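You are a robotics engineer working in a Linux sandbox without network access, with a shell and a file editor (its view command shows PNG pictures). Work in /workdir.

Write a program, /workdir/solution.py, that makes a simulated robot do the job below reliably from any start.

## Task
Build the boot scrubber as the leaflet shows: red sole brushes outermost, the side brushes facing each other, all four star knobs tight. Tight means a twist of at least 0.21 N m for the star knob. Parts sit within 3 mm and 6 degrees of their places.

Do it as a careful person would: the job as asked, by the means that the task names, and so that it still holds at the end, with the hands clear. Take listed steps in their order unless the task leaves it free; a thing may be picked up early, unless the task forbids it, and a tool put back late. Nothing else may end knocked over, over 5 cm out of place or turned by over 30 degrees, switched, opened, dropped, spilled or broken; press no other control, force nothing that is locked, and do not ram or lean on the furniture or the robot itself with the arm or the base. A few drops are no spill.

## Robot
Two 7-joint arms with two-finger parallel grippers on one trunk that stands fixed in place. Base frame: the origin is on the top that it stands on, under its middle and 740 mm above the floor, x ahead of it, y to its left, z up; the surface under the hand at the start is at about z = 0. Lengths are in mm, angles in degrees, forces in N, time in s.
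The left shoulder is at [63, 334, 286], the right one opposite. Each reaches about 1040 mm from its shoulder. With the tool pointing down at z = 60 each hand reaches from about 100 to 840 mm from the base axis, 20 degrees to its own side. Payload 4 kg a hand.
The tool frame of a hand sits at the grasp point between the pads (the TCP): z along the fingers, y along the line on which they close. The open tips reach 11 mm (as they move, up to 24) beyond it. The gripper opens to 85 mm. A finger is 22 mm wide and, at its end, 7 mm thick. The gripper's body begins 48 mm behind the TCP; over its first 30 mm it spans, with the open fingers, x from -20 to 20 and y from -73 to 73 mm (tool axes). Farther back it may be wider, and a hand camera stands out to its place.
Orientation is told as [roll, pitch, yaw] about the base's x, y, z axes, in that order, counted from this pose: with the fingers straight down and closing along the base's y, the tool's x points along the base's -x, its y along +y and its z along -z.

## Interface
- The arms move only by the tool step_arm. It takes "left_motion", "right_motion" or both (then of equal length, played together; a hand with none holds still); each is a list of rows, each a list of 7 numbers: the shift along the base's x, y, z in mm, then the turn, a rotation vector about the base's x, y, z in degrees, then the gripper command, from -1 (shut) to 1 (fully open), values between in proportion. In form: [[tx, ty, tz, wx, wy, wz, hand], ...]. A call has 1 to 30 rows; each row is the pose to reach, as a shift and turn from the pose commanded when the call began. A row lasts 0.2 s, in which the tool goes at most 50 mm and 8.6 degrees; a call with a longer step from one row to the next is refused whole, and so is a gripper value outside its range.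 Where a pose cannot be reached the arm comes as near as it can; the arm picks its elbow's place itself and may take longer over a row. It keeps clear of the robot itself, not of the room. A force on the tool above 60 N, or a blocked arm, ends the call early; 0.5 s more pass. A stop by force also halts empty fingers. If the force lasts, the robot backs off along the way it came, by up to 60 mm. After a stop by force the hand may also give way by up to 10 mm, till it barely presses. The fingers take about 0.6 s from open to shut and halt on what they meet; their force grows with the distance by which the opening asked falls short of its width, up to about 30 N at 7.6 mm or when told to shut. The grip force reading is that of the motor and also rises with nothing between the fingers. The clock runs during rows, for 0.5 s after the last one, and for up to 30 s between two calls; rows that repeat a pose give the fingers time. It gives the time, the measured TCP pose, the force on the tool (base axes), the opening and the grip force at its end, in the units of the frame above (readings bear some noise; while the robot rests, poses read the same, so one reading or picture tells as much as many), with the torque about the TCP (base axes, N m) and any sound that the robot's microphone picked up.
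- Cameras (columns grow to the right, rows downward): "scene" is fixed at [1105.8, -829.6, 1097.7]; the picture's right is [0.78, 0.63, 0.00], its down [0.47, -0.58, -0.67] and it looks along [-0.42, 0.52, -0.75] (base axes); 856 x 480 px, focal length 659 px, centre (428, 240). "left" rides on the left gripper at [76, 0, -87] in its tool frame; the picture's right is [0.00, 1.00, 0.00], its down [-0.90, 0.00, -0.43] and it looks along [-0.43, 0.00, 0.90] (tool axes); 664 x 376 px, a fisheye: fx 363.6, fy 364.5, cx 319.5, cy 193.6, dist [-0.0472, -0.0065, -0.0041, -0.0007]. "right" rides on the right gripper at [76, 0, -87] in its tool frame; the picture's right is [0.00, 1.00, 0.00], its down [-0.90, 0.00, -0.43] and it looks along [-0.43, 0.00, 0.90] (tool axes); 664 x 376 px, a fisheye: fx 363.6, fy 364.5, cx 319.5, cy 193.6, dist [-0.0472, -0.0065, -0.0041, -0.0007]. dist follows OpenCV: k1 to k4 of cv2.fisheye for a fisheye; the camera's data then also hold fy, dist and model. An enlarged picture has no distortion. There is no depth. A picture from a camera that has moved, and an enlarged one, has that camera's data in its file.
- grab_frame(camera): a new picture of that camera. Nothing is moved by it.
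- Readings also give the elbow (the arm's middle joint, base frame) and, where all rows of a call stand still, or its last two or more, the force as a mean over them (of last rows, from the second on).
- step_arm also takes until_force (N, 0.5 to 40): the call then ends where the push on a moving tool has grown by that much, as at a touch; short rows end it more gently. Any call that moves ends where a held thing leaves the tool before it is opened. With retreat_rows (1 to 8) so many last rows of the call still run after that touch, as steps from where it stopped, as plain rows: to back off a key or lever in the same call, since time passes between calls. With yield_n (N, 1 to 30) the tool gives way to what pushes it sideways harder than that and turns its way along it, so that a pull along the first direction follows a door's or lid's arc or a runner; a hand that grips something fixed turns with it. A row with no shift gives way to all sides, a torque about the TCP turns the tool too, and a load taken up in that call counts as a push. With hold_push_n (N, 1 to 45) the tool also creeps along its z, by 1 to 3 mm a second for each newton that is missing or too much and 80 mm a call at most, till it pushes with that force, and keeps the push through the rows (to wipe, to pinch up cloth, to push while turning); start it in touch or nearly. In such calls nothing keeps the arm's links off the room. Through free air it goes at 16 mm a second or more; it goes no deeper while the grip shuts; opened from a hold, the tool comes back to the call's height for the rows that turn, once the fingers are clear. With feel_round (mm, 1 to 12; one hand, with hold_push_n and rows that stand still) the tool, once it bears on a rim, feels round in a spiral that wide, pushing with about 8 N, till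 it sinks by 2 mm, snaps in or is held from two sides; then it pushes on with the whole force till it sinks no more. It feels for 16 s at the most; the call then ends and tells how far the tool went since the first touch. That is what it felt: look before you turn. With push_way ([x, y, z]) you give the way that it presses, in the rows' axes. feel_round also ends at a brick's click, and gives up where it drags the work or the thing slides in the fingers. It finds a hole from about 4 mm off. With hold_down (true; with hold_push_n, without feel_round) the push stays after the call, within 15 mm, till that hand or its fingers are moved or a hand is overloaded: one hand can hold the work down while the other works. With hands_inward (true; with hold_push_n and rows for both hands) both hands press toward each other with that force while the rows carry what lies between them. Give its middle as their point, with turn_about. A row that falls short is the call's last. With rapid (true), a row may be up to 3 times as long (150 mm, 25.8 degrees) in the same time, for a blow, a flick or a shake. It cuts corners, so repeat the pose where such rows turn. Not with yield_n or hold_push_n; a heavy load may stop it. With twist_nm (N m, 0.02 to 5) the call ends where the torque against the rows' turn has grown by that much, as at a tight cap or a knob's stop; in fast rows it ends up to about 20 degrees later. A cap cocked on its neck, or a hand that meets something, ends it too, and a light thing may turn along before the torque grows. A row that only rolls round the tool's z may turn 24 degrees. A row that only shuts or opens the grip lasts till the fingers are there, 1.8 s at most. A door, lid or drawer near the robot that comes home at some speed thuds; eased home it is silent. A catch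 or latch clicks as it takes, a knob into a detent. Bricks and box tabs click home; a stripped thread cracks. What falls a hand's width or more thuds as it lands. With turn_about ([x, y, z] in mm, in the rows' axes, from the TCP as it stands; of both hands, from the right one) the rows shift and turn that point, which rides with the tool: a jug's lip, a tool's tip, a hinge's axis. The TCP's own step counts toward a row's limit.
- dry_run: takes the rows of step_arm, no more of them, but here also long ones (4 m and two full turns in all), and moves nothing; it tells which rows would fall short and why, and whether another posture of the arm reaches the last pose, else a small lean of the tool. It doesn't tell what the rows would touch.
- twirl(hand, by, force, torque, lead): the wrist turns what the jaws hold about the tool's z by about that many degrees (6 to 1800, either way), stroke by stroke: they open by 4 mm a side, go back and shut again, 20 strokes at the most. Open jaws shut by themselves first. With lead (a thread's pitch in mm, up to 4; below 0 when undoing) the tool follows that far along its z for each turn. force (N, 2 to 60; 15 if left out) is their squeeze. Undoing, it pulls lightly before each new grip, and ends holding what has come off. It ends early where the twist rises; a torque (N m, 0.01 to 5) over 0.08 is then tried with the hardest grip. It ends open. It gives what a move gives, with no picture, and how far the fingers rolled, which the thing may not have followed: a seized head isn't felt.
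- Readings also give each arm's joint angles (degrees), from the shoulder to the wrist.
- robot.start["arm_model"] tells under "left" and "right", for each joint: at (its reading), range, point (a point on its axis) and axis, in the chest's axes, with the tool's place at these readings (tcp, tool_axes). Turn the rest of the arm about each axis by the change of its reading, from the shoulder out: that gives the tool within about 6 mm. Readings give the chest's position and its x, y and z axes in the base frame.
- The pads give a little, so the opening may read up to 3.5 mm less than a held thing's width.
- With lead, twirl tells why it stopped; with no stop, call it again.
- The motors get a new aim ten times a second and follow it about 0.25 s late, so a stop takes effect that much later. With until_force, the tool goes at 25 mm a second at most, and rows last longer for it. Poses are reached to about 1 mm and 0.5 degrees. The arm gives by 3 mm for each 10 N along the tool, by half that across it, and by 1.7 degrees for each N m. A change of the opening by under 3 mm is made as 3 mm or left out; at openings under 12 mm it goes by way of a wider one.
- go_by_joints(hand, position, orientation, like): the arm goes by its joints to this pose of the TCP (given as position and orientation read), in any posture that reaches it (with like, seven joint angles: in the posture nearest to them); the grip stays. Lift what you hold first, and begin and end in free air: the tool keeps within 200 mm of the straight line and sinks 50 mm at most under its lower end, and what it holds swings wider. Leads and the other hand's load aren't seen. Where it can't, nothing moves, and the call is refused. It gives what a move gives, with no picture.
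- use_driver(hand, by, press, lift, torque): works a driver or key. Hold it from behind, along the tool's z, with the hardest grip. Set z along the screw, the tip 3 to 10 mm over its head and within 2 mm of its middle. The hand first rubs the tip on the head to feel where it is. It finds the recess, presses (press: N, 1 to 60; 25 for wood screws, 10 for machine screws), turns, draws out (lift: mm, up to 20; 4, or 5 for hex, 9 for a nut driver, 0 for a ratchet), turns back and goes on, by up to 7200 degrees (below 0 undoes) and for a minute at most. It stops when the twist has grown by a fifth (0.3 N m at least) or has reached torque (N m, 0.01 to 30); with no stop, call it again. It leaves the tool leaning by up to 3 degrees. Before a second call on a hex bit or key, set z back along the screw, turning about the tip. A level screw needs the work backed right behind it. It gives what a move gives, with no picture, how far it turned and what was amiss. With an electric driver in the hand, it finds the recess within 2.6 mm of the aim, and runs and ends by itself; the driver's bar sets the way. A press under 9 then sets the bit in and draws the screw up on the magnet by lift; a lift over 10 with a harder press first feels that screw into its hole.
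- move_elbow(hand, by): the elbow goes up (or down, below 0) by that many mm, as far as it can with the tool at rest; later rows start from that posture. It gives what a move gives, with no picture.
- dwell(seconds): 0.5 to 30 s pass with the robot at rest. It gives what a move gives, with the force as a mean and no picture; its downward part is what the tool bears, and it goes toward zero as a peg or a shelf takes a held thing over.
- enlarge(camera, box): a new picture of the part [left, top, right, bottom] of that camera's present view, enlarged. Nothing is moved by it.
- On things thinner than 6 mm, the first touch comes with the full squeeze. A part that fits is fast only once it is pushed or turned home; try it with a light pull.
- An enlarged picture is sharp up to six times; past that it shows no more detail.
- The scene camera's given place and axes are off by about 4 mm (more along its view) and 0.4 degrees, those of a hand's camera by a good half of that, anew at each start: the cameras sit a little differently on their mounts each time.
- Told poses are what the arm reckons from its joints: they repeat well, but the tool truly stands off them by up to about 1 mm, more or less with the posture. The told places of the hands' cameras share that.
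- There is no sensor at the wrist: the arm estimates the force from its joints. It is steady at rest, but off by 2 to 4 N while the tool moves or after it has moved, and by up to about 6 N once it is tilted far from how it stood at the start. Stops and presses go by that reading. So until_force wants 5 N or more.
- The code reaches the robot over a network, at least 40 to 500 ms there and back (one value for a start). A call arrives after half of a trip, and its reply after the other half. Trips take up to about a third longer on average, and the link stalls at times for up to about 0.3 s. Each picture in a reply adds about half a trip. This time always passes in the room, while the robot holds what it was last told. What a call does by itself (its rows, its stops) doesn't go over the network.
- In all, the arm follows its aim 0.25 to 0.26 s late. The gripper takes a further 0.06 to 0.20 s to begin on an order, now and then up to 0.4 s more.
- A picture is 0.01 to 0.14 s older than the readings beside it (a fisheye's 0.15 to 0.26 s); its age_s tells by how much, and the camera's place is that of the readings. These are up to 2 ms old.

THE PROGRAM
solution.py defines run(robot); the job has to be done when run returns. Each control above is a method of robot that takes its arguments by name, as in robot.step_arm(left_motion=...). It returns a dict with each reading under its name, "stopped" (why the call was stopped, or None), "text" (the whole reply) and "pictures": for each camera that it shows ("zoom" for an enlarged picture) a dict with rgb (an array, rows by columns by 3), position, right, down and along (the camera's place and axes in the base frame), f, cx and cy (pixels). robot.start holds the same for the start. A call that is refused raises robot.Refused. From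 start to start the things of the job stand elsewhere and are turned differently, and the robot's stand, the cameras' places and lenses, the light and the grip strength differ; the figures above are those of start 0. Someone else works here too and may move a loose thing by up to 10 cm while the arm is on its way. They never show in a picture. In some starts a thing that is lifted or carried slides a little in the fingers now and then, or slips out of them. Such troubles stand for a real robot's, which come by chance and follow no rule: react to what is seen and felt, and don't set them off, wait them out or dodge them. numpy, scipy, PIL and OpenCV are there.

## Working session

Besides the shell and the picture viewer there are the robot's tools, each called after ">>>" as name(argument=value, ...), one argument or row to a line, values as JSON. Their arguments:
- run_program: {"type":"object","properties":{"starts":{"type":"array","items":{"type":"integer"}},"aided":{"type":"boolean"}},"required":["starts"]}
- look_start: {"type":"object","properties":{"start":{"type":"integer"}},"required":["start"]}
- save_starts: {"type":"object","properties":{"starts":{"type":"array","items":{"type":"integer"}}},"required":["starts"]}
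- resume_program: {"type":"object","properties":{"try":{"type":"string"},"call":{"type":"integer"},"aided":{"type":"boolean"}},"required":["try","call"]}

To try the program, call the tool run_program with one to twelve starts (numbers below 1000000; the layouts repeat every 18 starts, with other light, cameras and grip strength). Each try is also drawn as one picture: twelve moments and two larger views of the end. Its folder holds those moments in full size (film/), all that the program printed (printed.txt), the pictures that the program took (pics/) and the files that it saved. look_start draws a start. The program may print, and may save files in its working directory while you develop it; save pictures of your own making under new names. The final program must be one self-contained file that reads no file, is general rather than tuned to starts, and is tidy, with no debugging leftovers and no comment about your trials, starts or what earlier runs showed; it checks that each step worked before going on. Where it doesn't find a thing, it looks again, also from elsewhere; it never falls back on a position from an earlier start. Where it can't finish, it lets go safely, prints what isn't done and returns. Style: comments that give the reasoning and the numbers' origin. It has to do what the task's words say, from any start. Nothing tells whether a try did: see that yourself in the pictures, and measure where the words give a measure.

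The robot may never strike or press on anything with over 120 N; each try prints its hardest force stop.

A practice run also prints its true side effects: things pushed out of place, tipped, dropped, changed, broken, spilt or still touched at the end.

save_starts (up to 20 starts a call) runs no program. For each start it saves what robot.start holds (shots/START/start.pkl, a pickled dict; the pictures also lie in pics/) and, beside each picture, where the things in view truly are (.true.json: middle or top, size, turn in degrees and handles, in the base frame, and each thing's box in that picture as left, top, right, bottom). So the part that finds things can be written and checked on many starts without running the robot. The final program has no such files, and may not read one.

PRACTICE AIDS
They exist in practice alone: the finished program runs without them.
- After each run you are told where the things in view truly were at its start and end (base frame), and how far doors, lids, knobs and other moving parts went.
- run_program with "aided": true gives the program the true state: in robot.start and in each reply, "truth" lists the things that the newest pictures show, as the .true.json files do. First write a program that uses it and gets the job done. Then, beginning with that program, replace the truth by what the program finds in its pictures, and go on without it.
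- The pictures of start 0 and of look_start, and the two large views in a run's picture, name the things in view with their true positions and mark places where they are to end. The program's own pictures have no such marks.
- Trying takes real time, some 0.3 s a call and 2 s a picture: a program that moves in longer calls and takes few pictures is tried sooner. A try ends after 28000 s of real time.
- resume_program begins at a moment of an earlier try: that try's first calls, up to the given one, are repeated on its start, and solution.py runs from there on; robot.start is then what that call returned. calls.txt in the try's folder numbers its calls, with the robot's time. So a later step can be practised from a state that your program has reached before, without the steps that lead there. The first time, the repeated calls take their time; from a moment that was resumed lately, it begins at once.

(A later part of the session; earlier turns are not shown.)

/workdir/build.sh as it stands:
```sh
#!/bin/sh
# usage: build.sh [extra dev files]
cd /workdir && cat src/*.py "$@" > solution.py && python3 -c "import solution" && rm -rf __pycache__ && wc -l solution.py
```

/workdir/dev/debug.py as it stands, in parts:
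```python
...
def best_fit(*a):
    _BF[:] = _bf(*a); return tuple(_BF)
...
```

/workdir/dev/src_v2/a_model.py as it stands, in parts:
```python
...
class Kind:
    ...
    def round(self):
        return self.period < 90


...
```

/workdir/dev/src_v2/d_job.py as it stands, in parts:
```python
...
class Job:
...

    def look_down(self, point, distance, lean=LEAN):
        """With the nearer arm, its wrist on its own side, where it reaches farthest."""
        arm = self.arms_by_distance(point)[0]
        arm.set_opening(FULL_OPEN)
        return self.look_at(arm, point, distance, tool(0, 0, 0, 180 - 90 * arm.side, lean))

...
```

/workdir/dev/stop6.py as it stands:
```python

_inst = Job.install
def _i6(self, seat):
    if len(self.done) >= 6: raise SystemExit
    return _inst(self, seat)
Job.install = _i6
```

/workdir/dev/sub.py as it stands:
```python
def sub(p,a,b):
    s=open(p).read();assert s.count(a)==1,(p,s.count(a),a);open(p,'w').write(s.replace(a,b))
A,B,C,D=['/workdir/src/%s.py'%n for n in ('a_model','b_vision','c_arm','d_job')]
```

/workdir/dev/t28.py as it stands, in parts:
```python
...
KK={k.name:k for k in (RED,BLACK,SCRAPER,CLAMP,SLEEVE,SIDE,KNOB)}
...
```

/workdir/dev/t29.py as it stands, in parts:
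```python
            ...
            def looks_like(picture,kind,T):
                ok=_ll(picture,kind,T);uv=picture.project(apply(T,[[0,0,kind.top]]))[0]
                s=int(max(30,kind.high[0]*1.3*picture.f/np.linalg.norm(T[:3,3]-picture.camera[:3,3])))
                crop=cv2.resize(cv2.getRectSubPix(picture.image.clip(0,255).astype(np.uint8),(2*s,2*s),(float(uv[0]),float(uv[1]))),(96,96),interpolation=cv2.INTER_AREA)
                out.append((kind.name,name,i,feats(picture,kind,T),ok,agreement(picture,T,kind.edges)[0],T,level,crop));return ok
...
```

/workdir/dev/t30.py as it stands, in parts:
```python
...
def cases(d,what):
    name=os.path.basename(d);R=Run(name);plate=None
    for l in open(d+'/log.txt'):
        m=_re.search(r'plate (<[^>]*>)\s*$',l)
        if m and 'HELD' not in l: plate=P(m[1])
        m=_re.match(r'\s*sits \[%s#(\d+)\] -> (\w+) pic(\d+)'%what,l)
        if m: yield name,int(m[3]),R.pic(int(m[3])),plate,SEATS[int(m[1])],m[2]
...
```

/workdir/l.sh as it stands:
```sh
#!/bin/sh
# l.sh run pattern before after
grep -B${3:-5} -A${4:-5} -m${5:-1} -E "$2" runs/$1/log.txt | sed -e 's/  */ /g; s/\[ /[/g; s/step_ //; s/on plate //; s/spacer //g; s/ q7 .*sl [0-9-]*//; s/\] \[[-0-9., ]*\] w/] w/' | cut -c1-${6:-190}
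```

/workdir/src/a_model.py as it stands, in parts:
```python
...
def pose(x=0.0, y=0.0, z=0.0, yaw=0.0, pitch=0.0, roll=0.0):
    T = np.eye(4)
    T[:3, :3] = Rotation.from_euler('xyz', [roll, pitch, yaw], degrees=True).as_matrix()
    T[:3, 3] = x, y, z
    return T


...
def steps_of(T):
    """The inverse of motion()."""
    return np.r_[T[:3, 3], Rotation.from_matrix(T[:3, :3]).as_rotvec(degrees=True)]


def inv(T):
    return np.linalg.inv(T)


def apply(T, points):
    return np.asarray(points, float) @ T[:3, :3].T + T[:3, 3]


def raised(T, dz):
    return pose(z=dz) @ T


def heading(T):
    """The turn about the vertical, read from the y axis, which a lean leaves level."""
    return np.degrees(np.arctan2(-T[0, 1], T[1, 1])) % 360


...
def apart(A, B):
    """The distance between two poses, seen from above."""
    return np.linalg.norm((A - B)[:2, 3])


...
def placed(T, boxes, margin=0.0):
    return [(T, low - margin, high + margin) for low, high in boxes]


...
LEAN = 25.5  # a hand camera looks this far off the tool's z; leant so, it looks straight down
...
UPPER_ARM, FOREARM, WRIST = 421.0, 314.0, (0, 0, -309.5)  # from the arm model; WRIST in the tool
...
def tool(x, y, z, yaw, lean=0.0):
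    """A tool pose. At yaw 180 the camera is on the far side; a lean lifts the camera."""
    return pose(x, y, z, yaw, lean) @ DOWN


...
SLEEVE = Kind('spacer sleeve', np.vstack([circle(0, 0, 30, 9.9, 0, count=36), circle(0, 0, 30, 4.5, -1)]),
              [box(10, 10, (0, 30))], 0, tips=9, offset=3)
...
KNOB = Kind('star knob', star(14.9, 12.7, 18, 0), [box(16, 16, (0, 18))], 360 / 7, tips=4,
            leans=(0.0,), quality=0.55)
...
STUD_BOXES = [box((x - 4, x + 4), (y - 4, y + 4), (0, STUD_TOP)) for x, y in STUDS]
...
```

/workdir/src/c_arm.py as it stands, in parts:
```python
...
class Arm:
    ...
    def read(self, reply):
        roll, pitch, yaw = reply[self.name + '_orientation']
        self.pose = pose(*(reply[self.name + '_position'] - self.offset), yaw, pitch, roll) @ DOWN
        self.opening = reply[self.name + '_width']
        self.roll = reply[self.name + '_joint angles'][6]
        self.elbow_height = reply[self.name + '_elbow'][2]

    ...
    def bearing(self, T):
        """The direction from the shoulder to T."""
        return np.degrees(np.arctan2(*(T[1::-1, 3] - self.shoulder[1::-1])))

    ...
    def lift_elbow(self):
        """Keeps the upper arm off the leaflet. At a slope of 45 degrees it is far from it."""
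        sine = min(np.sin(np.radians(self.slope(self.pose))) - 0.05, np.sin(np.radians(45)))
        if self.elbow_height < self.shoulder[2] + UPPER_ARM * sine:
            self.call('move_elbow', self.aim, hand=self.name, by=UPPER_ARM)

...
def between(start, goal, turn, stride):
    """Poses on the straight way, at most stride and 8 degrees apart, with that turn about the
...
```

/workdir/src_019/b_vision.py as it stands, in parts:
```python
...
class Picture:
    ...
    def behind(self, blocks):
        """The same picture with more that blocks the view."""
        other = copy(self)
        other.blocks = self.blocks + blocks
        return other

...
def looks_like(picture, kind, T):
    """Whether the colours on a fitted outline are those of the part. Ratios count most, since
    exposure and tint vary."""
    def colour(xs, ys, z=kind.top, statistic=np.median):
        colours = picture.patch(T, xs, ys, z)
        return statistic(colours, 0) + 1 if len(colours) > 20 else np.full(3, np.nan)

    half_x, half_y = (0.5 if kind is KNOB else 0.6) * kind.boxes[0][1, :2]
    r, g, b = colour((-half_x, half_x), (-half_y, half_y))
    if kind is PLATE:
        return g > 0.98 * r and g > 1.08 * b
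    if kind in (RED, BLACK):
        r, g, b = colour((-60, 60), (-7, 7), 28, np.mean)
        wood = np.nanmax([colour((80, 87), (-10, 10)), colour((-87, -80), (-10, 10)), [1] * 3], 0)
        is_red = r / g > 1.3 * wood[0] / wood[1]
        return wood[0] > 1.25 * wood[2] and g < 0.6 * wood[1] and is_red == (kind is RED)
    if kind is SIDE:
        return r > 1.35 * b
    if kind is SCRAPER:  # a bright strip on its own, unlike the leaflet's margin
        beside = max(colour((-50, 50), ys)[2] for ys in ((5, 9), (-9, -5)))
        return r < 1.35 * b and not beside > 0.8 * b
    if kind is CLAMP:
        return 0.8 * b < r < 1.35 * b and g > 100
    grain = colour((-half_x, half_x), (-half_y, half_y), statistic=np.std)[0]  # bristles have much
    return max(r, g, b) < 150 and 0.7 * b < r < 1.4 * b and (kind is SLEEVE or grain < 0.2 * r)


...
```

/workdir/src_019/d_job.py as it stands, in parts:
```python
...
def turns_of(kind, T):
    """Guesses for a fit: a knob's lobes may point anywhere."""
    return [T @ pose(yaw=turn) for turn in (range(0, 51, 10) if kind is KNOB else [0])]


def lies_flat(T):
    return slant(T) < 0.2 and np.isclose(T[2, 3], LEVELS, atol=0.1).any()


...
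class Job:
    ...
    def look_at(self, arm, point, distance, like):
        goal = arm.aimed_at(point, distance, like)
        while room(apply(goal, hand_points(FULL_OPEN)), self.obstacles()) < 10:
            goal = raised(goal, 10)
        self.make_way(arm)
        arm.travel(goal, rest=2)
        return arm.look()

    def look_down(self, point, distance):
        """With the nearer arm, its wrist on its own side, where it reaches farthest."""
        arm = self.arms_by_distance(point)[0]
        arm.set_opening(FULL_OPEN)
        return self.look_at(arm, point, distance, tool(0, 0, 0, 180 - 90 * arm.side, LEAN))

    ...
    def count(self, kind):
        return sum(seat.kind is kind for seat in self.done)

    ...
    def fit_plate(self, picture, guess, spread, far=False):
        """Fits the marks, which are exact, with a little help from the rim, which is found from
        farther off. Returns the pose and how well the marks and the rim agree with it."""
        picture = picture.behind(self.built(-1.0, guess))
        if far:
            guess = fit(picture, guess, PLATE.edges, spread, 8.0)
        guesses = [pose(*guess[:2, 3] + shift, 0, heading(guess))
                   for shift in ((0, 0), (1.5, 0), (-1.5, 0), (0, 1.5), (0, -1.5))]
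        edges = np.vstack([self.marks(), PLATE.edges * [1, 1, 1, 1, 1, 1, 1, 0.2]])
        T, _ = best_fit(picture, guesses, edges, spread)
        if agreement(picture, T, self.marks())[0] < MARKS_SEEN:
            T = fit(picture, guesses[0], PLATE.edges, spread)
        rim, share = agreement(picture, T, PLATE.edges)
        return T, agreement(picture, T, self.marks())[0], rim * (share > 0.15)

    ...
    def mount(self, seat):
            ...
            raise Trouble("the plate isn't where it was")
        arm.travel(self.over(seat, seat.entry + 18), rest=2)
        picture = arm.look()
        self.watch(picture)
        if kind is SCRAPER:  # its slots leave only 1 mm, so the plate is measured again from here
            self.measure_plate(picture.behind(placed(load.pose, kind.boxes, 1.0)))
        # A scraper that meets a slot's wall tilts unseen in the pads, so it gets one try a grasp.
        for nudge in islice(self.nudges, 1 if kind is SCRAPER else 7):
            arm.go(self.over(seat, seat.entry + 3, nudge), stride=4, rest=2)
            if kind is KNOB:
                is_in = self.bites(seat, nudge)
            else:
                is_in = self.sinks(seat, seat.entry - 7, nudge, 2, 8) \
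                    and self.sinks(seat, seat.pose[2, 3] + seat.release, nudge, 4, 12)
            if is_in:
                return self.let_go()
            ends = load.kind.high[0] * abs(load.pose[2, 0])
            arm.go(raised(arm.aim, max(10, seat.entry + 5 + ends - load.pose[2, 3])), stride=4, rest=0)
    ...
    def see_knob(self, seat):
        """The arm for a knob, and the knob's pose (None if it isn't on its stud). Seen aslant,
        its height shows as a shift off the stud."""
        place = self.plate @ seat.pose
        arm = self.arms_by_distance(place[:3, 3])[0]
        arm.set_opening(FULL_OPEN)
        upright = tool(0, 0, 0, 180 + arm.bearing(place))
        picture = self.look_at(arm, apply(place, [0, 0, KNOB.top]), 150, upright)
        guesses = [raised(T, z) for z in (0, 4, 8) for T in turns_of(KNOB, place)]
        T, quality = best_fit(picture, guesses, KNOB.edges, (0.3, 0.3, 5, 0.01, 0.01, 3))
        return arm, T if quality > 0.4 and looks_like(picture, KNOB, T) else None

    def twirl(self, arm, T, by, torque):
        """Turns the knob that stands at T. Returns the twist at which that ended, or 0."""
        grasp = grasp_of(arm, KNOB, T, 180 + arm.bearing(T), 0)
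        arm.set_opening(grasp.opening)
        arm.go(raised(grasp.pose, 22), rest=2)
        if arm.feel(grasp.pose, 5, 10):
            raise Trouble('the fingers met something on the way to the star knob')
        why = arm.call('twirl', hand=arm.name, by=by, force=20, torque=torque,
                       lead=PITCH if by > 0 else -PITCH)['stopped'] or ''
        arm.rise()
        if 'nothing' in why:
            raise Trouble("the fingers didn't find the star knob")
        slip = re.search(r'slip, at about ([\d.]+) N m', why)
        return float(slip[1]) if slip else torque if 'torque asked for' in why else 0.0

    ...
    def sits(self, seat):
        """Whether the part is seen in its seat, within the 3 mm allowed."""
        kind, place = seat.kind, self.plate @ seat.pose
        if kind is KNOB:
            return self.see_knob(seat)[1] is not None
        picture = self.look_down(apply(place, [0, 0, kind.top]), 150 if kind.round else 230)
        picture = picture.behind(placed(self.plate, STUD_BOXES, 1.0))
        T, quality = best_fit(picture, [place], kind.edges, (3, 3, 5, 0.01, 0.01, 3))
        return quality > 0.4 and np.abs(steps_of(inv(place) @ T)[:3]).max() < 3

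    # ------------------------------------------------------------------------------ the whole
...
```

```bash
cd /workdir && grep -h " twirl [lr] " runs/019_*/log.txt | grep -o " w [0-9.]*" | awk '{print int($2)}' | sort -n | uniq -c | tr '\n' ' '; python3 - <<'E'
exec(open('/workdir/dev/sub.py').read())
sub(B,"""    exposure and tint vary.\"\"\"""","""    exposure varies. Lamp and camera tint what is grey to 0.8 to 1.45 times as much red as blue,
    and a knob that mirrors the lamp reaches a brightness of 170.\"\"\"""")
sub(B,"return wood[0] > 1.25 * wood[2] and g <","return wood[0] > wood[2] and g <")
sub(B,"return r > 1.35 * b\n","return r > 1.15 * b\n")
sub(B,"return r < 1.35 * b and not beside","return r < 1.5 * b and not beside")
sub(B,"return 0.8 * b < r < 1.35 * b and g > 100","return 0.75 * b < r < 1.4 * b and g > 100")
sub(B,"return max(r, g, b) < 150 and 0.7 * b < r < 1.4 * b and (kind is SLEEVE or grain < 0.2 * r)",
      "return max(r, g, b) < 195 and 0.6 * b < r < 1.8 * b and (kind is SLEEVE or grain < 9 + 0.04 * r)")
sub(D,'''def lies_flat(T):''','''def around(T):
    """Guesses for a fit: two arms' views of one thing may lie 2.5 mm apart."""
    return [T @ pose(x, y) for x, y in ((0, 0), (1.5, 0), (-1.5, 0), (0, 1.5), (0, -1.5))]


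def lies_flat(T):''')
sub(D,'''        guesses = [pose(*guess[:2, 3] + shift, 0, heading(guess))
                   for shift in ((0, 0), (1.5, 0), (-1.5, 0), (0, 1.5), (0, -1.5))]
''','''        guesses = around(pose(*guess[:2, 3], 0, heading(guess)))
''')
E
cat > dev/t31.py <<'E'
exec(open('/workdir/dev/t30.py').read().split("if __name__")[0])
def around(T): return [T @ pose(x, y) for x, y in ((0, 0), (1.5, 0), (-1.5, 0), (0, 1.5), (0, -1.5))]
def one(d):
    out=[]
    for name,n,p,plate,seat,ok in cases(d,'(?:red sole brush|black sole brush|scraper bar|clamp bar|spacer sleeve|side brush)'):
        place=plate@seat.pose;pb=p.behind(placed(plate,STUD_BOXES,1.0));k=seat.kind
        T,q=best_fit(pb,around(place),k.edges,(3,3,1 if k.round else 5,.01,.01,3))
        out.append((k.name,name,n,ok,q,steps_of(inv(place)@T)))
    return out
from multiprocessing import Pool
res=sum(Pool(2).map(one,sorted(glob.glob('runs/01[689]_*')),1),[])
for k in KK:
    rs=[r for r in res if r[0]==k and r[3]=='True']
    if rs: print(k,len(rs),'qmin',np.sort([r[4] for r in rs])[:3],'max',np.abs([r[5] for r in rs]).max(0)[[0,1,2,5]])
for r in res:
    if r[3]=='False' and (r[4]>0.3 or 'scraper' not in r[0]): print(r[:4],round(r[4],2),r[5][[0,1,2,5]])
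print('empty scraper q',np.sort([r[4] for r in res if r[3]=='False' and 'scraper' in r[0]])[-5:])
E
export OMP_NUM_THREADS=1 OPENBLAS_NUM_THREADS=1; time python3 dev/t31.py
```

```text
      1 46     103 47      46 48 red sole brush 56 qmin [0.92 0.92 0.94] max [2.18 1.07 0.96 0.78]
black sole brush 56 qmin [0.92 0.94 0.94] max [2.24 1.18 0.96 0.8 ]
scraper bar 54 qmin [0.99 0.99 0.99] max [2.86 1.13 0.86 1.05]
clamp bar 52 qmin [0.95 0.98 0.98] max [2.54 2.01 0.88 1.43]
spacer sleeve 104 qmin [0.72 0.75 0.76] max [2.32 2.2  0.94 0.  ]
side brush 52 qmin [0.77 0.93 0.94] max [1.55 1.99 0.97 1.09]
('red sole brush', '016_start20', 109, 'False') 0.1 [ 1.31 -0.39 -8.06 -0.08]
('clamp bar', '016_start21', 206, 'False') 0.26 [ 4.86 -0.09  5.52 -0.71]
('clamp bar', '016_start21', 233, 'False') 0.27 [ 3.88  0.33  6.44 -0.67]
('clamp bar', '016_start21', 260, 'False') 0.27 [ 3.87 -0.11  6.83 -0.69]
('clamp bar', '016_start21', 287, 'False') 0.27 [ 3.74  0.38  7.23 -0.64]
('clamp bar', '016_start21', 314, 'False') 0.29 [ 3.57  0.31  7.8  -0.65]
('clamp bar', '016_start21', 342, 'False') 0.26 [ 4.23  0.5   6.71 -0.56]
('clamp bar', '016_start21', 374, 'False') 0.27 [-1.47  0.65 15.27 -0.57]
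('side brush', '016_start23', 329, 'False') 0.29 [-0.32 -1.22 22.95  0.43]
('side brush', '016_start25', 862, 'False') 0.0 [-0.23  0.74 -0.48  0.64]
('red sole brush', '016_start31', 160, 'False') 0.11 [-4.76  0.16  2.62  0.06]
('red sole brush', '016_start31', 191, 'False') 0.11 [-4.72  0.6   2.26  0.18]
('spacer sleeve', '016_start31', 347, 'False') 0.92 [ 2.15 -0.26 -0.27  0.  ]
('red sole brush', '016_start35', 115, 'False') 0.08 [-1.24 -0.36 -2.13  0.14]
('scraper bar', '018_start38', 181, 'False') 0.34 [-0.16 -4.9  -3.82 -0.16]
('clamp bar', '018_start42', 213, 'False') 0.08 [-1.22  0.41 -1.51 -0.06]
('clamp bar', '018_start44', 253, 'False') 0.12 [ 2.41 -0.37 -0.67 -0.44]
('spacer sleeve', '018_start45', 259, 'False') 0.24 [-1.74  0.24  0.13 -0.  ]
('spacer sleeve', '019_start46', 241, 'False') 1.0 [ 1.74  2.57  0.64 -0.  ]
('spacer sleeve', '019_start46', 272, 'False') 0.98 [ 1.    2.63  0.16 -0.  ]
('side brush', '019_start46', 349, 'False') 0.97 [ 0.05 -0.77  3.96  0.04]
('scraper bar', '019_start57', 245, 'False') 0.3 [-1.27  3.9  -2.87  0.01]
('side brush', '019_start57', 450, 'False') 0.27 [ 7.76 -1.01 12.65  0.04]
empty scraper q [0.29 0.29 0.29 0.3  0.34]
real	0m19.878s
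user	0m37.360s
sys	0m0.279s
```

```bash
cd /workdir && python3 - <<'E'
exec(open('/workdir/dev/sub.py').read())
sub(D,'''    def look_down(self, point, distance):''','''    def look_down(self, point, distance, lean=LEAN):''')
sub(D,'''tool(0, 0, 0, 180 - 90 * arm.side, LEAN))''','''tool(0, 0, 0, 180 - 90 * arm.side, lean))''')
sub(D,'''nudge), stride=4, rest=2)
''','''nudge), stride=4, rest=2, until_force=15)
''')
sub(D,'''        upright = tool(0, 0, 0, 180 + arm.bearing(place))
        picture = self.look_at(arm, apply(place, [0, 0, KNOB.top]), 150, upright)
        guesses = [raised(T, z) for z in (0, 4, 8) for T in turns_of(KNOB, place)]
        T, quality = best_fit(picture, guesses, KNOB.edges, (0.3, 0.3, 5, 0.01, 0.01, 3))
        return arm, T if quality > 0.4 and looks_like(picture, KNOB, T) else None
''','''        guesses = [raised(T, z) for z in (0, 4, 8) for T in turns_of(KNOB, place)]
        for aside in (0, -60, 60):
            upright = tool(0, 0, 0, 180 + arm.bearing(place) + aside * arm.side)
            picture = self.look_at(arm, apply(place, [0, 0, KNOB.top]), 150, upright)
            T, quality = best_fit(picture, guesses, KNOB.edges, (0.3, 0.3, 5, 0.01, 0.01, 3))
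            if quality > 0.4 and looks_like(picture, KNOB, T):
                return arm, T
        return arm, None
''')
sub(D,'''        if 'nothing' in why:''','''        if 'nothing' in why or arm.opening < KNOB.width:''')
sub(D,'''        """Whether the part is seen in its seat, within the 3 mm allowed."""
''','''        """Whether the part is seen in its seat, from above or else aslant. Its pins, slots or
        studs hold it to 1 mm, and off them it stands 10 mm high; the limit lies between."""
''')
sub(D,'''        picture = self.look_down(apply(place, [0, 0, kind.top]), 150 if kind.round else 230)
        picture = picture.behind(placed(self.plate, STUD_BOXES, 1.0))
        T, quality = best_fit(picture, [place], kind.edges, (3, 3, 5, 0.01, 0.01, 3))
        return quality > 0.4 and np.abs(steps_of(inv(place) @ T)[:3]).max() < 3
''','''        spread = (3, 3, 1 if kind.round else 5, 0.01, 0.01, 3)  # a small outline tells no height
        for lean in (LEAN, 10):
            picture = self.look_down(apply(place, [0, 0, kind.top]), 150 if kind.round else 230, lean)
            picture = picture.behind(placed(self.plate, STUD_BOXES, 1.0))
            T, quality = best_fit(picture, around(place), kind.edges, spread)
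            if quality > 0.5 and np.abs(steps_of(inv(place) @ T)[:3]).max() < 4.5:
                return True
        return False
''')
E
./build.sh dev/debug.py dev/stop6.py; ./l.sh 019_start51 "held thing left" 12 22 1 170; grep -h "Part\|!!" runs/019_start5[27]/log.txt | cut -c1-120
```

```text
1428 solution.py
 sits [scraper bar#4] -> True pic144 [[0.5 -0.37 0.04 0. 0. 0.07] 1.00]
>> install [scraper bar#5] call 144
>> fetch [scraper bar#5] call 144
 145 r t 242.8 <420.2 -310.8 168.4 r0.0 p25.6 y-90.1> err [-0.4 0.2 0.3] F [-0.1, -1.2, -3.5] w 84.8 q7 88 
 loose [pic146 scraper bar 5.16] -> [<420.5 -279.8 5.0 r-0.0 p0.0 y87.1>] pic146 
 inspect [scraper bar <420.6 -280.1 5.2 r0.0 p0.0 y87.1>] -> <420.5 -279.8 5.0 r-0.0 p0.0 y87.1> pic146 
 147 r t 245.1 <420.1 -285.1 107.9 r0.1 p25.4 y-92.7> err [-0.1 -0. -0.4] F [-0.7, -2.3, -2.1] w 19.3 q7 83 
 149 r t 248.7 <420.1 -286.1 49.1 r0.0 p25.4 y-92.7> err [-0. -0.5 -0.2] F [0.4, -0.4, -2.5] w 19.3 q7 82 {'until_force': 10} 
 150 r t 250.0 <420.6 -285.7 49.3 r0.0 p25.4 y-92.7> err [0.5 0.1 0.1] F [-0.9, -0.8, -1.4] w 4.8 q7 82 
 152 r t 251.8 <420.8 -286.4 69.3 r0.0 p25.3 y-92.7> err [0.5 -0.7 0. ] F [0.3, -0.3, -5.9] w 4.8 q7 83 {'until_force': 15} 
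 take [scraper bar <420.5 -279.8 5.0 r-0.0 p0.0 y87.1> G(r [420.8 -274.8 23. ] y267 l26 w5/19)] -> True pic151 
>> mount [scraper bar#5] call 152
 153 r t 253.1 <422.5 -283.3 161.6 r0.3 p25.3 y-92.8> err [-136.9 -269.7 -27.3] F [-1.1, -0.7, -3.0] w 0.0 q7 83 ['stopped in row 4 (right hand): the held thing left the 
 !! mount the right hand ended 304 mm short (stopped in row 4 (right hand): the held thing left the tool; the commanded pose is now the measured one)
 154 r t 254.3 <422.5 -283.2 161.5 r0.2 p25.4 y-92.8> err [-0. 0.1 -0.1] F [-1.3, -0.8, -2.6] w 0.0 q7 83 
 155 r t 257.9 <559.0 -43.6 268.6 r-0.3 p25.5 y-90.1> err [-0.3 0.4 -0.3] F [-0.3, -1.5, -3.4] w 85.1 q7 57 
 fit_plate [pic156] -> [<559.9 -12.2 0.2 r0.0 p-0.0 y-2.0> 1.00 0.93] pic156 
 measure_plate [pic156] -> True pic156 plate <559.9 -12.2 0.2 r0.0 p-0.0 y-2.0> 
 157 r t 260.2 <437.1 -39.3 172.7 r-0.2 p25.5 y-90.1> err [0.1 -0.4 0.5] F [0.9, -0.6, -3.8] w 85.1 q7 54 
 sits [scraper bar#5] -> False pic158 [[-0.34 0.1 -2.62 -0. -0. -0.3 ] 0.23]
>> fetch [scraper bar#5] call 158
 159 r t 263.6 <547.7 -383.1 308.5 r0.0 p25.5 y-90.0> err [-0.5 -0.2 -0.7] F [0.2, 0.9, -2.1] w 85.1 q7 88 
 loose [pic160 sleeve 5.00] -> [<636.9 -437.0 5.0 r0.0 p0.0 y0.0> <427.4 -426.8 5.0 r0.0 p0.0 y-0.0> <567.0 -433.6 5.0 r0.0 p0.0 y-0.0> <497.2 -430.2 5.0 r0.0 p0.0 y0.0>]
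 loose [pic160 scraper bar 5.00] -> [<422.0 -278.7 5.7 r0.0 p-0.0 y87.4>] pic160 
 loose [pic160 scraper bar 20.00] -> [<422.3 -278.9 6.3 r-0.0 p0.0 y87.4>] pic160 
 161 r t 273.9 <422.2 -309.6 168.8 r0.1 p25.4 y-90.1> err [0.1 0. 0.1] F [1.5, -1.4, -2.6] w 85.1 q7 87 
 loose [pic162 scraper bar 5.67] -> [<421.2 -279.2 5.1 r0.0 p0.0 y87.2>] pic162 
 inspect [scraper bar <422.0 -278.7 5.7 r0.0 p-0.0 y87.4>] -> <421.2 -279.2 5.0 r0.0 p0.0 y87.2> pic162 
 163 r t 276.3 <421.2 -284.3 108.3 r-0.2 p25.6 y-92.7> err [0.3 0.2 0. ] F [0.7, -2.2, -2.5] w 19.3 q7 82 
 165 r t 279.9 <420.5 -284.7 49.6 r-0.2 p25.6 y-92.7> err [0.2 0. 0.3] F [0.0, 0.2, -1.5] w 19.3 q7 82 {'until_force': 10} 
 166 r t 281.6 <420.6 -284.6 49.5 r-0.1 p25.6 y-92.7> err [0.2 0.1 0.1] F [0.9, 0.3, -1.5] w 4.8 q7 82 
 168 r t 283.4 <419.5 -285.1 69.7 r-0.2 p25.5 y-92.7> err [-0.9 -0.4 0.3] F [-0.4, -0.1, -5.4] w 4.8 q7 82 {'until_force': 15} 
 take [scraper bar <421.2 -279.2 5.0 r0.0 p0.0 y87.2> G(r [421.4 -274.2 23. ] y267 l26 w5/19)] -> True pic167 
>> mount [scraper bar#5] call 168
 169 r t 286.7 <560.2 -13.2 188.6 r0.1 p25.6 y-92.0> err [0.1 0.1 -0.5] F [-1.6, -0.3, -4.7] w 4.8 q7 54 
  !! watch the scraper bar has slid in the fingers
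  !! mount the scraper bar has slid in the fingers
  !! watch the scraper bar has slid in the fingers
  !! sinks the scraper bar has slid in the fingers
  !! mount the scraper bar doesn't go in
  !! watch the scraper bar has slid in the fingers
  !! mount the scraper bar has slid in the fingers
  !! watch the side brush has slid in the fingers
  !! mount the side brush has slid in the fingers
```

>>> run_program(
  starts=[53],
)

```text
start 53: the program ran to its end; ended at 43 s after 17 calls; force stops 0; side effects: none; picture: runs/022_start53/film.png
truly, at the start (base frame, mm): scrubber plate middle [576.0, -8.0, 53.0], turned 86.0 degrees; red sole brush middle [653.0, -287.0, 24.0], turned 90.0 degrees; black sole brush middle [711.0, -287.0, 24.0], turned 90.0 degrees; black sole brush middle [537.0, -288.0, 24.0], turned 90.0 degrees; red sole brush middle [595.0, -288.0, 24.0], turned 90.0 degrees; scraper bar middle [481.0, -292.0, 27.0], turned 90.0 degrees; clamp bar middle [719.0, 274.0, 17.0], turned 92.0 degrees; side brush middle [589.0, 269.0, 23.0], turned 92.0 degrees; scraper bar middle [441.0, -292.0, 27.0], turned 90.0 degrees; clamp bar middle [665.0, 272.0, 17.0], turned 92.0 degrees; side brush middle [489.0, 265.0, 23.0], turned 92.0 degrees; spacer sleeve middle [705.0, -437.0, 20.0], turned 90.0 degrees; spacer sleeve middle [635.0, -437.0, 20.0], turned 90.0 degrees; spacer sleeve middle [565.0, -438.0, 20.0], turned 90.0 degrees; spacer sleeve middle [495.0, -439.0, 20.0], turned 90.0 degrees; star knob middle [702.0, 432.0, 14.0], turned 92.0 degrees
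truly, at the end (base frame, mm): scrubber plate middle [576.0, -8.0, 53.0], turned 86.0 degrees; red sole brush middle [653.0, -287.0, 24.0], turned 90.0 degrees; black sole brush middle [711.0, -287.0, 24.0], turned 90.0 degrees; black sole brush middle [537.0, -288.0, 24.0], turned 90.0 degrees; red sole brush middle [595.0, -288.0, 24.0], turned 90.0 degrees; scraper bar middle [481.0, -292.0, 27.0], turned 90.0 degrees; clamp bar middle [719.0, 274.0, 17.0], turned 92.0 degrees; side brush middle [589.0, 269.0, 23.0], turned 92.0 degrees; scraper bar middle [441.0, -292.0, 27.0], turned 90.0 degrees; clamp bar middle [665.0, 272.0, 17.0], turned 92.0 degrees; side brush middle [489.0, 265.0, 23.0], turned 92.0 degrees; spacer sleeve middle [705.0, -437.0, 20.0], turned 90.0 degrees; spacer sleeve middle [635.0, -437.0, 20.0], turned 90.0 degrees; spacer sleeve middle [565.0, -438.0, 20.0], turned 90.0 degrees; spacer sleeve middle [495.0, -439.0, 20.0], turned 90.0 degrees; star knob middle [702.0, 432.0, 14.0], turned 92.0 degrees
Stopped: move_elbow was refused: 421.0 is not a number from -400 to 400.
Not done: red sole brush, black sole brush, black sole brush, red sole brush, scraper bar, scraper bar, clamp bar, clamp bar, spacer sleeve, spacer sleeve, spacer sleeve, spacer sleeve, side brush, side brush, star knob, star knob, star knob, star knob.
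done 0 calls 16 clock 42.5 real 27 cpu 2
```

```bash
cd /workdir && python3 - <<'E'
exec(open('/workdir/dev/sub.py').read())
sub(C,"hand=self.name, by=UPPER_ARM)","hand=self.name, by=400)  # as far as it goes")
E
./build.sh dev/debug.py dev/stop6.py
```

```text
1428 solution.py
```

>>> run_program(
  starts=[53],
)

```text
start 53: the program ran to its end; ended at 333 s after 224 calls; force stops 0; side effects: none; picture: runs/023_start53/film.png
truly, at the start (base frame, mm): scrubber plate middle [576.0, -8.0, 53.0], turned 86.0 degrees; red sole brush middle [653.0, -287.0, 24.0], turned 90.0 degrees; black sole brush middle [711.0, -287.0, 24.0], turned 90.0 degrees; black sole brush middle [537.0, -288.0, 24.0], turned 90.0 degrees; red sole brush middle [595.0, -288.0, 24.0], turned 90.0 degrees; scraper bar middle [481.0, -292.0, 27.0], turned 90.0 degrees; clamp bar middle [719.0, 274.0, 17.0], turned 92.0 degrees; side brush middle [589.0, 269.0, 23.0], turned 92.0 degrees; scraper bar middle [441.0, -292.0, 27.0], turned 90.0 degrees; clamp bar middle [665.0, 272.0, 17.0], turned 92.0 degrees; side brush middle [489.0, 265.0, 23.0], turned 92.0 degrees; spacer sleeve middle [705.0, -437.0, 20.0], turned 90.0 degrees; spacer sleeve middle [635.0, -437.0, 20.0], turned 90.0 degrees; spacer sleeve middle [565.0, -438.0, 20.0], turned 90.0 degrees; spacer sleeve middle [495.0, -439.0, 20.0], turned 90.0 degrees; star knob middle [702.0, 432.0, 14.0], turned 92.0 degrees
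truly, at the end (base frame, mm): scrubber plate middle [576.0, -8.0, 53.0], turned 86.0 degrees; red sole brush middle [506.0, -4.0, 28.0], turned 86.0 degrees; black sole brush middle [553.0, -7.0, 28.0], turned 86.0 degrees; black sole brush middle [599.0, -10.0, 28.0], turned 86.0 degrees; red sole brush middle [644.0, -12.0, 28.0], turned 86.0 degrees; scraper bar middle [699.0, -17.0, 31.0], turned 86.0 degrees; clamp bar middle [719.0, 274.0, 17.0], turned 92.0 degrees; side brush middle [589.0, 269.0, 23.0], turned 92.0 degrees; scraper bar middle [453.0, 0.0, 31.0], turned 86.0 degrees; clamp bar middle [665.0, 272.0, 17.0], turned 92.0 degrees; side brush middle [489.0, 265.0, 23.0], turned 92.0 degrees; spacer sleeve middle [705.0, -437.0, 20.0], turned 90.0 degrees; spacer sleeve middle [635.0, -437.0, 20.0], turned 90.0 degrees; spacer sleeve middle [565.0, -438.0, 20.0], turned 90.0 degrees; spacer sleeve middle [495.0, -439.0, 20.0], turned 90.0 degrees; star knob middle [702.0, 432.0, 14.0], turned 92.0 degrees
done 6 calls 224 clock 333.0 real 308 cpu 17
```

```bash
cd /workdir && ./build.sh dev/debug.py && cat > dev/el.py <<'E'
import sys,re,glob,numpy as np
# least clearance of the upper arm to the leaflet's top edge (worst-case place), elbow moves, leaning
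for d in sorted(glob.glob('runs/'+sys.argv[1]+'*')):
    best=[];n=0;L=open(d+'/log.txt').read()
    for l in L.split('\n'):
        m=re.match(r'\s+(\d+) (\w+) ([lr]) t .* el \[([^\]]*)\] sl (-?\d+)',l)
        if not m: continue
        n+=m[2]=='move_';s=1 if m[3]=='l' else -1;e=np.array(eval(m[4]));S=np.array([62,332*s,286.])
        pts=S+np.linspace(0,1,40)[:,None]*(e-S);q=np.clip(pts,[140,-280,0],[250,280,255])
        best.append((round(np.linalg.norm(pts-q,axis=1).min()),int(m[1]),m[3],round(e[2]),int(m[5])))
    print(d[5:],'elbow moves',n,'leant',L.count('leant'),'refused',L.count('REFUSED'),sorted(best)[:3])
E
python3 dev/el.py 023; grep -A1 -B1 "move_" runs/023_start53/log.txt | sed -e 's/  */ /g; s/F .*q7/q7/' | cut -c1-150 | head -20;  grep -E "sits|calibrate \[" runs/023_start53/log.txt | cut -c1-120
```

```text
1422 solution.py
023_start53 elbow moves 2 leant 0 refused 0 [(77, 192, 'r', 467, 27), (77, 194, 'r', 467, 27), (78, 190, 'r', 474, 28)]
 13 step_ r t 34.2 <690.2 -38.2 218.6 r-0.3 p25.6 y-89.9> err [ 1. -0.7 -0.4] q7 64 el [420.0, -329.9, 504.0] sl 36 
 14 move_ r t 36.0 <689.0 -37.8 218.9 r-0.1 p25.4 y-89.8> err [-0.5 -0.1 -0. ] q7 72 el [402.1, -293.9, 529.2] sl 36 {'by': 400} ['right hand out of r
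 15 step_ r t 37.4 <689.0 -37.9 218.6 r-0.2 p25.4 y-89.9> err [-0.2 -0.4 -0.4] q7 72 el [402.1, -294.2, 528.1] sl 36 
--
 38 step_ l t 70.3 <575.6 -39.1 218.6 r-0.1 p5.1 y90.0> err [ 0. -0.1 -0.5] q7 40 el [376.1, 232.2, 546.1] sl 43 
 39 move_ l t 72.2 <576.4 -38.2 219.3 r-0.1 p5.0 y90.0> err [0.8 0.9 0.4] q7 51 el [337.2, 190.0, 569.9] sl 43 {'by': 400} ['left hand out of reach, a
 40 step_ l t 74.3 <576.4 -40.1 220.0 r-0.1 p5.0 y90.0> err [ 0.8 -1.1 0.9] q7 51 el [336.9, 188.8, 568.9] sl 42 
>> calibrate [right] call 9
   calibrate [right] -> True pic33  corr [-3.8   2.15  0.59  0.28 -0.    0.03]  
>> calibrate [left] call 33
   calibrate [left] -> True pic61  corr [-0.93  0.29  0.02  0.01  0.16  0.19]  
   sits [red sole brush#0] -> True pic94    [[ 0.87  0.38 -0.29 -0.    0.   -0.  ] 0.98]
   sits [black sole brush#1] -> True pic120    [[ 0.07  0.13  0.04  0.    0.   -0.11] 0.98]
   sits [black sole brush#2] -> True pic146    [[-0.08 -0.04  0.02 -0.    0.    0.03] 1.00]
   sits [red sole brush#3] -> True pic172    [[ 0.08  0.45 -0.15 -0.    0.   -0.19] 1.00]
   sits [scraper bar#4] -> True pic198    [[ 0.27 -0.69  0.21  0.   -0.    0.03] 1.00]
   sits [scraper bar#5] -> True pic224    [[-0.26  0.39 -0.4  -0.   -0.   -0.14] 1.00]
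```

```bash
cd /workdir && grep "move_" runs/023_start53/log.txt | sed -e 's/.*by/by/' | cut -c1-400
```

```text
by': 400} ['right hand out of reach, approached as far as the arm can: row 1']
by': 400} ['left hand out of reach, approached as far as the arm can: row 1']
```

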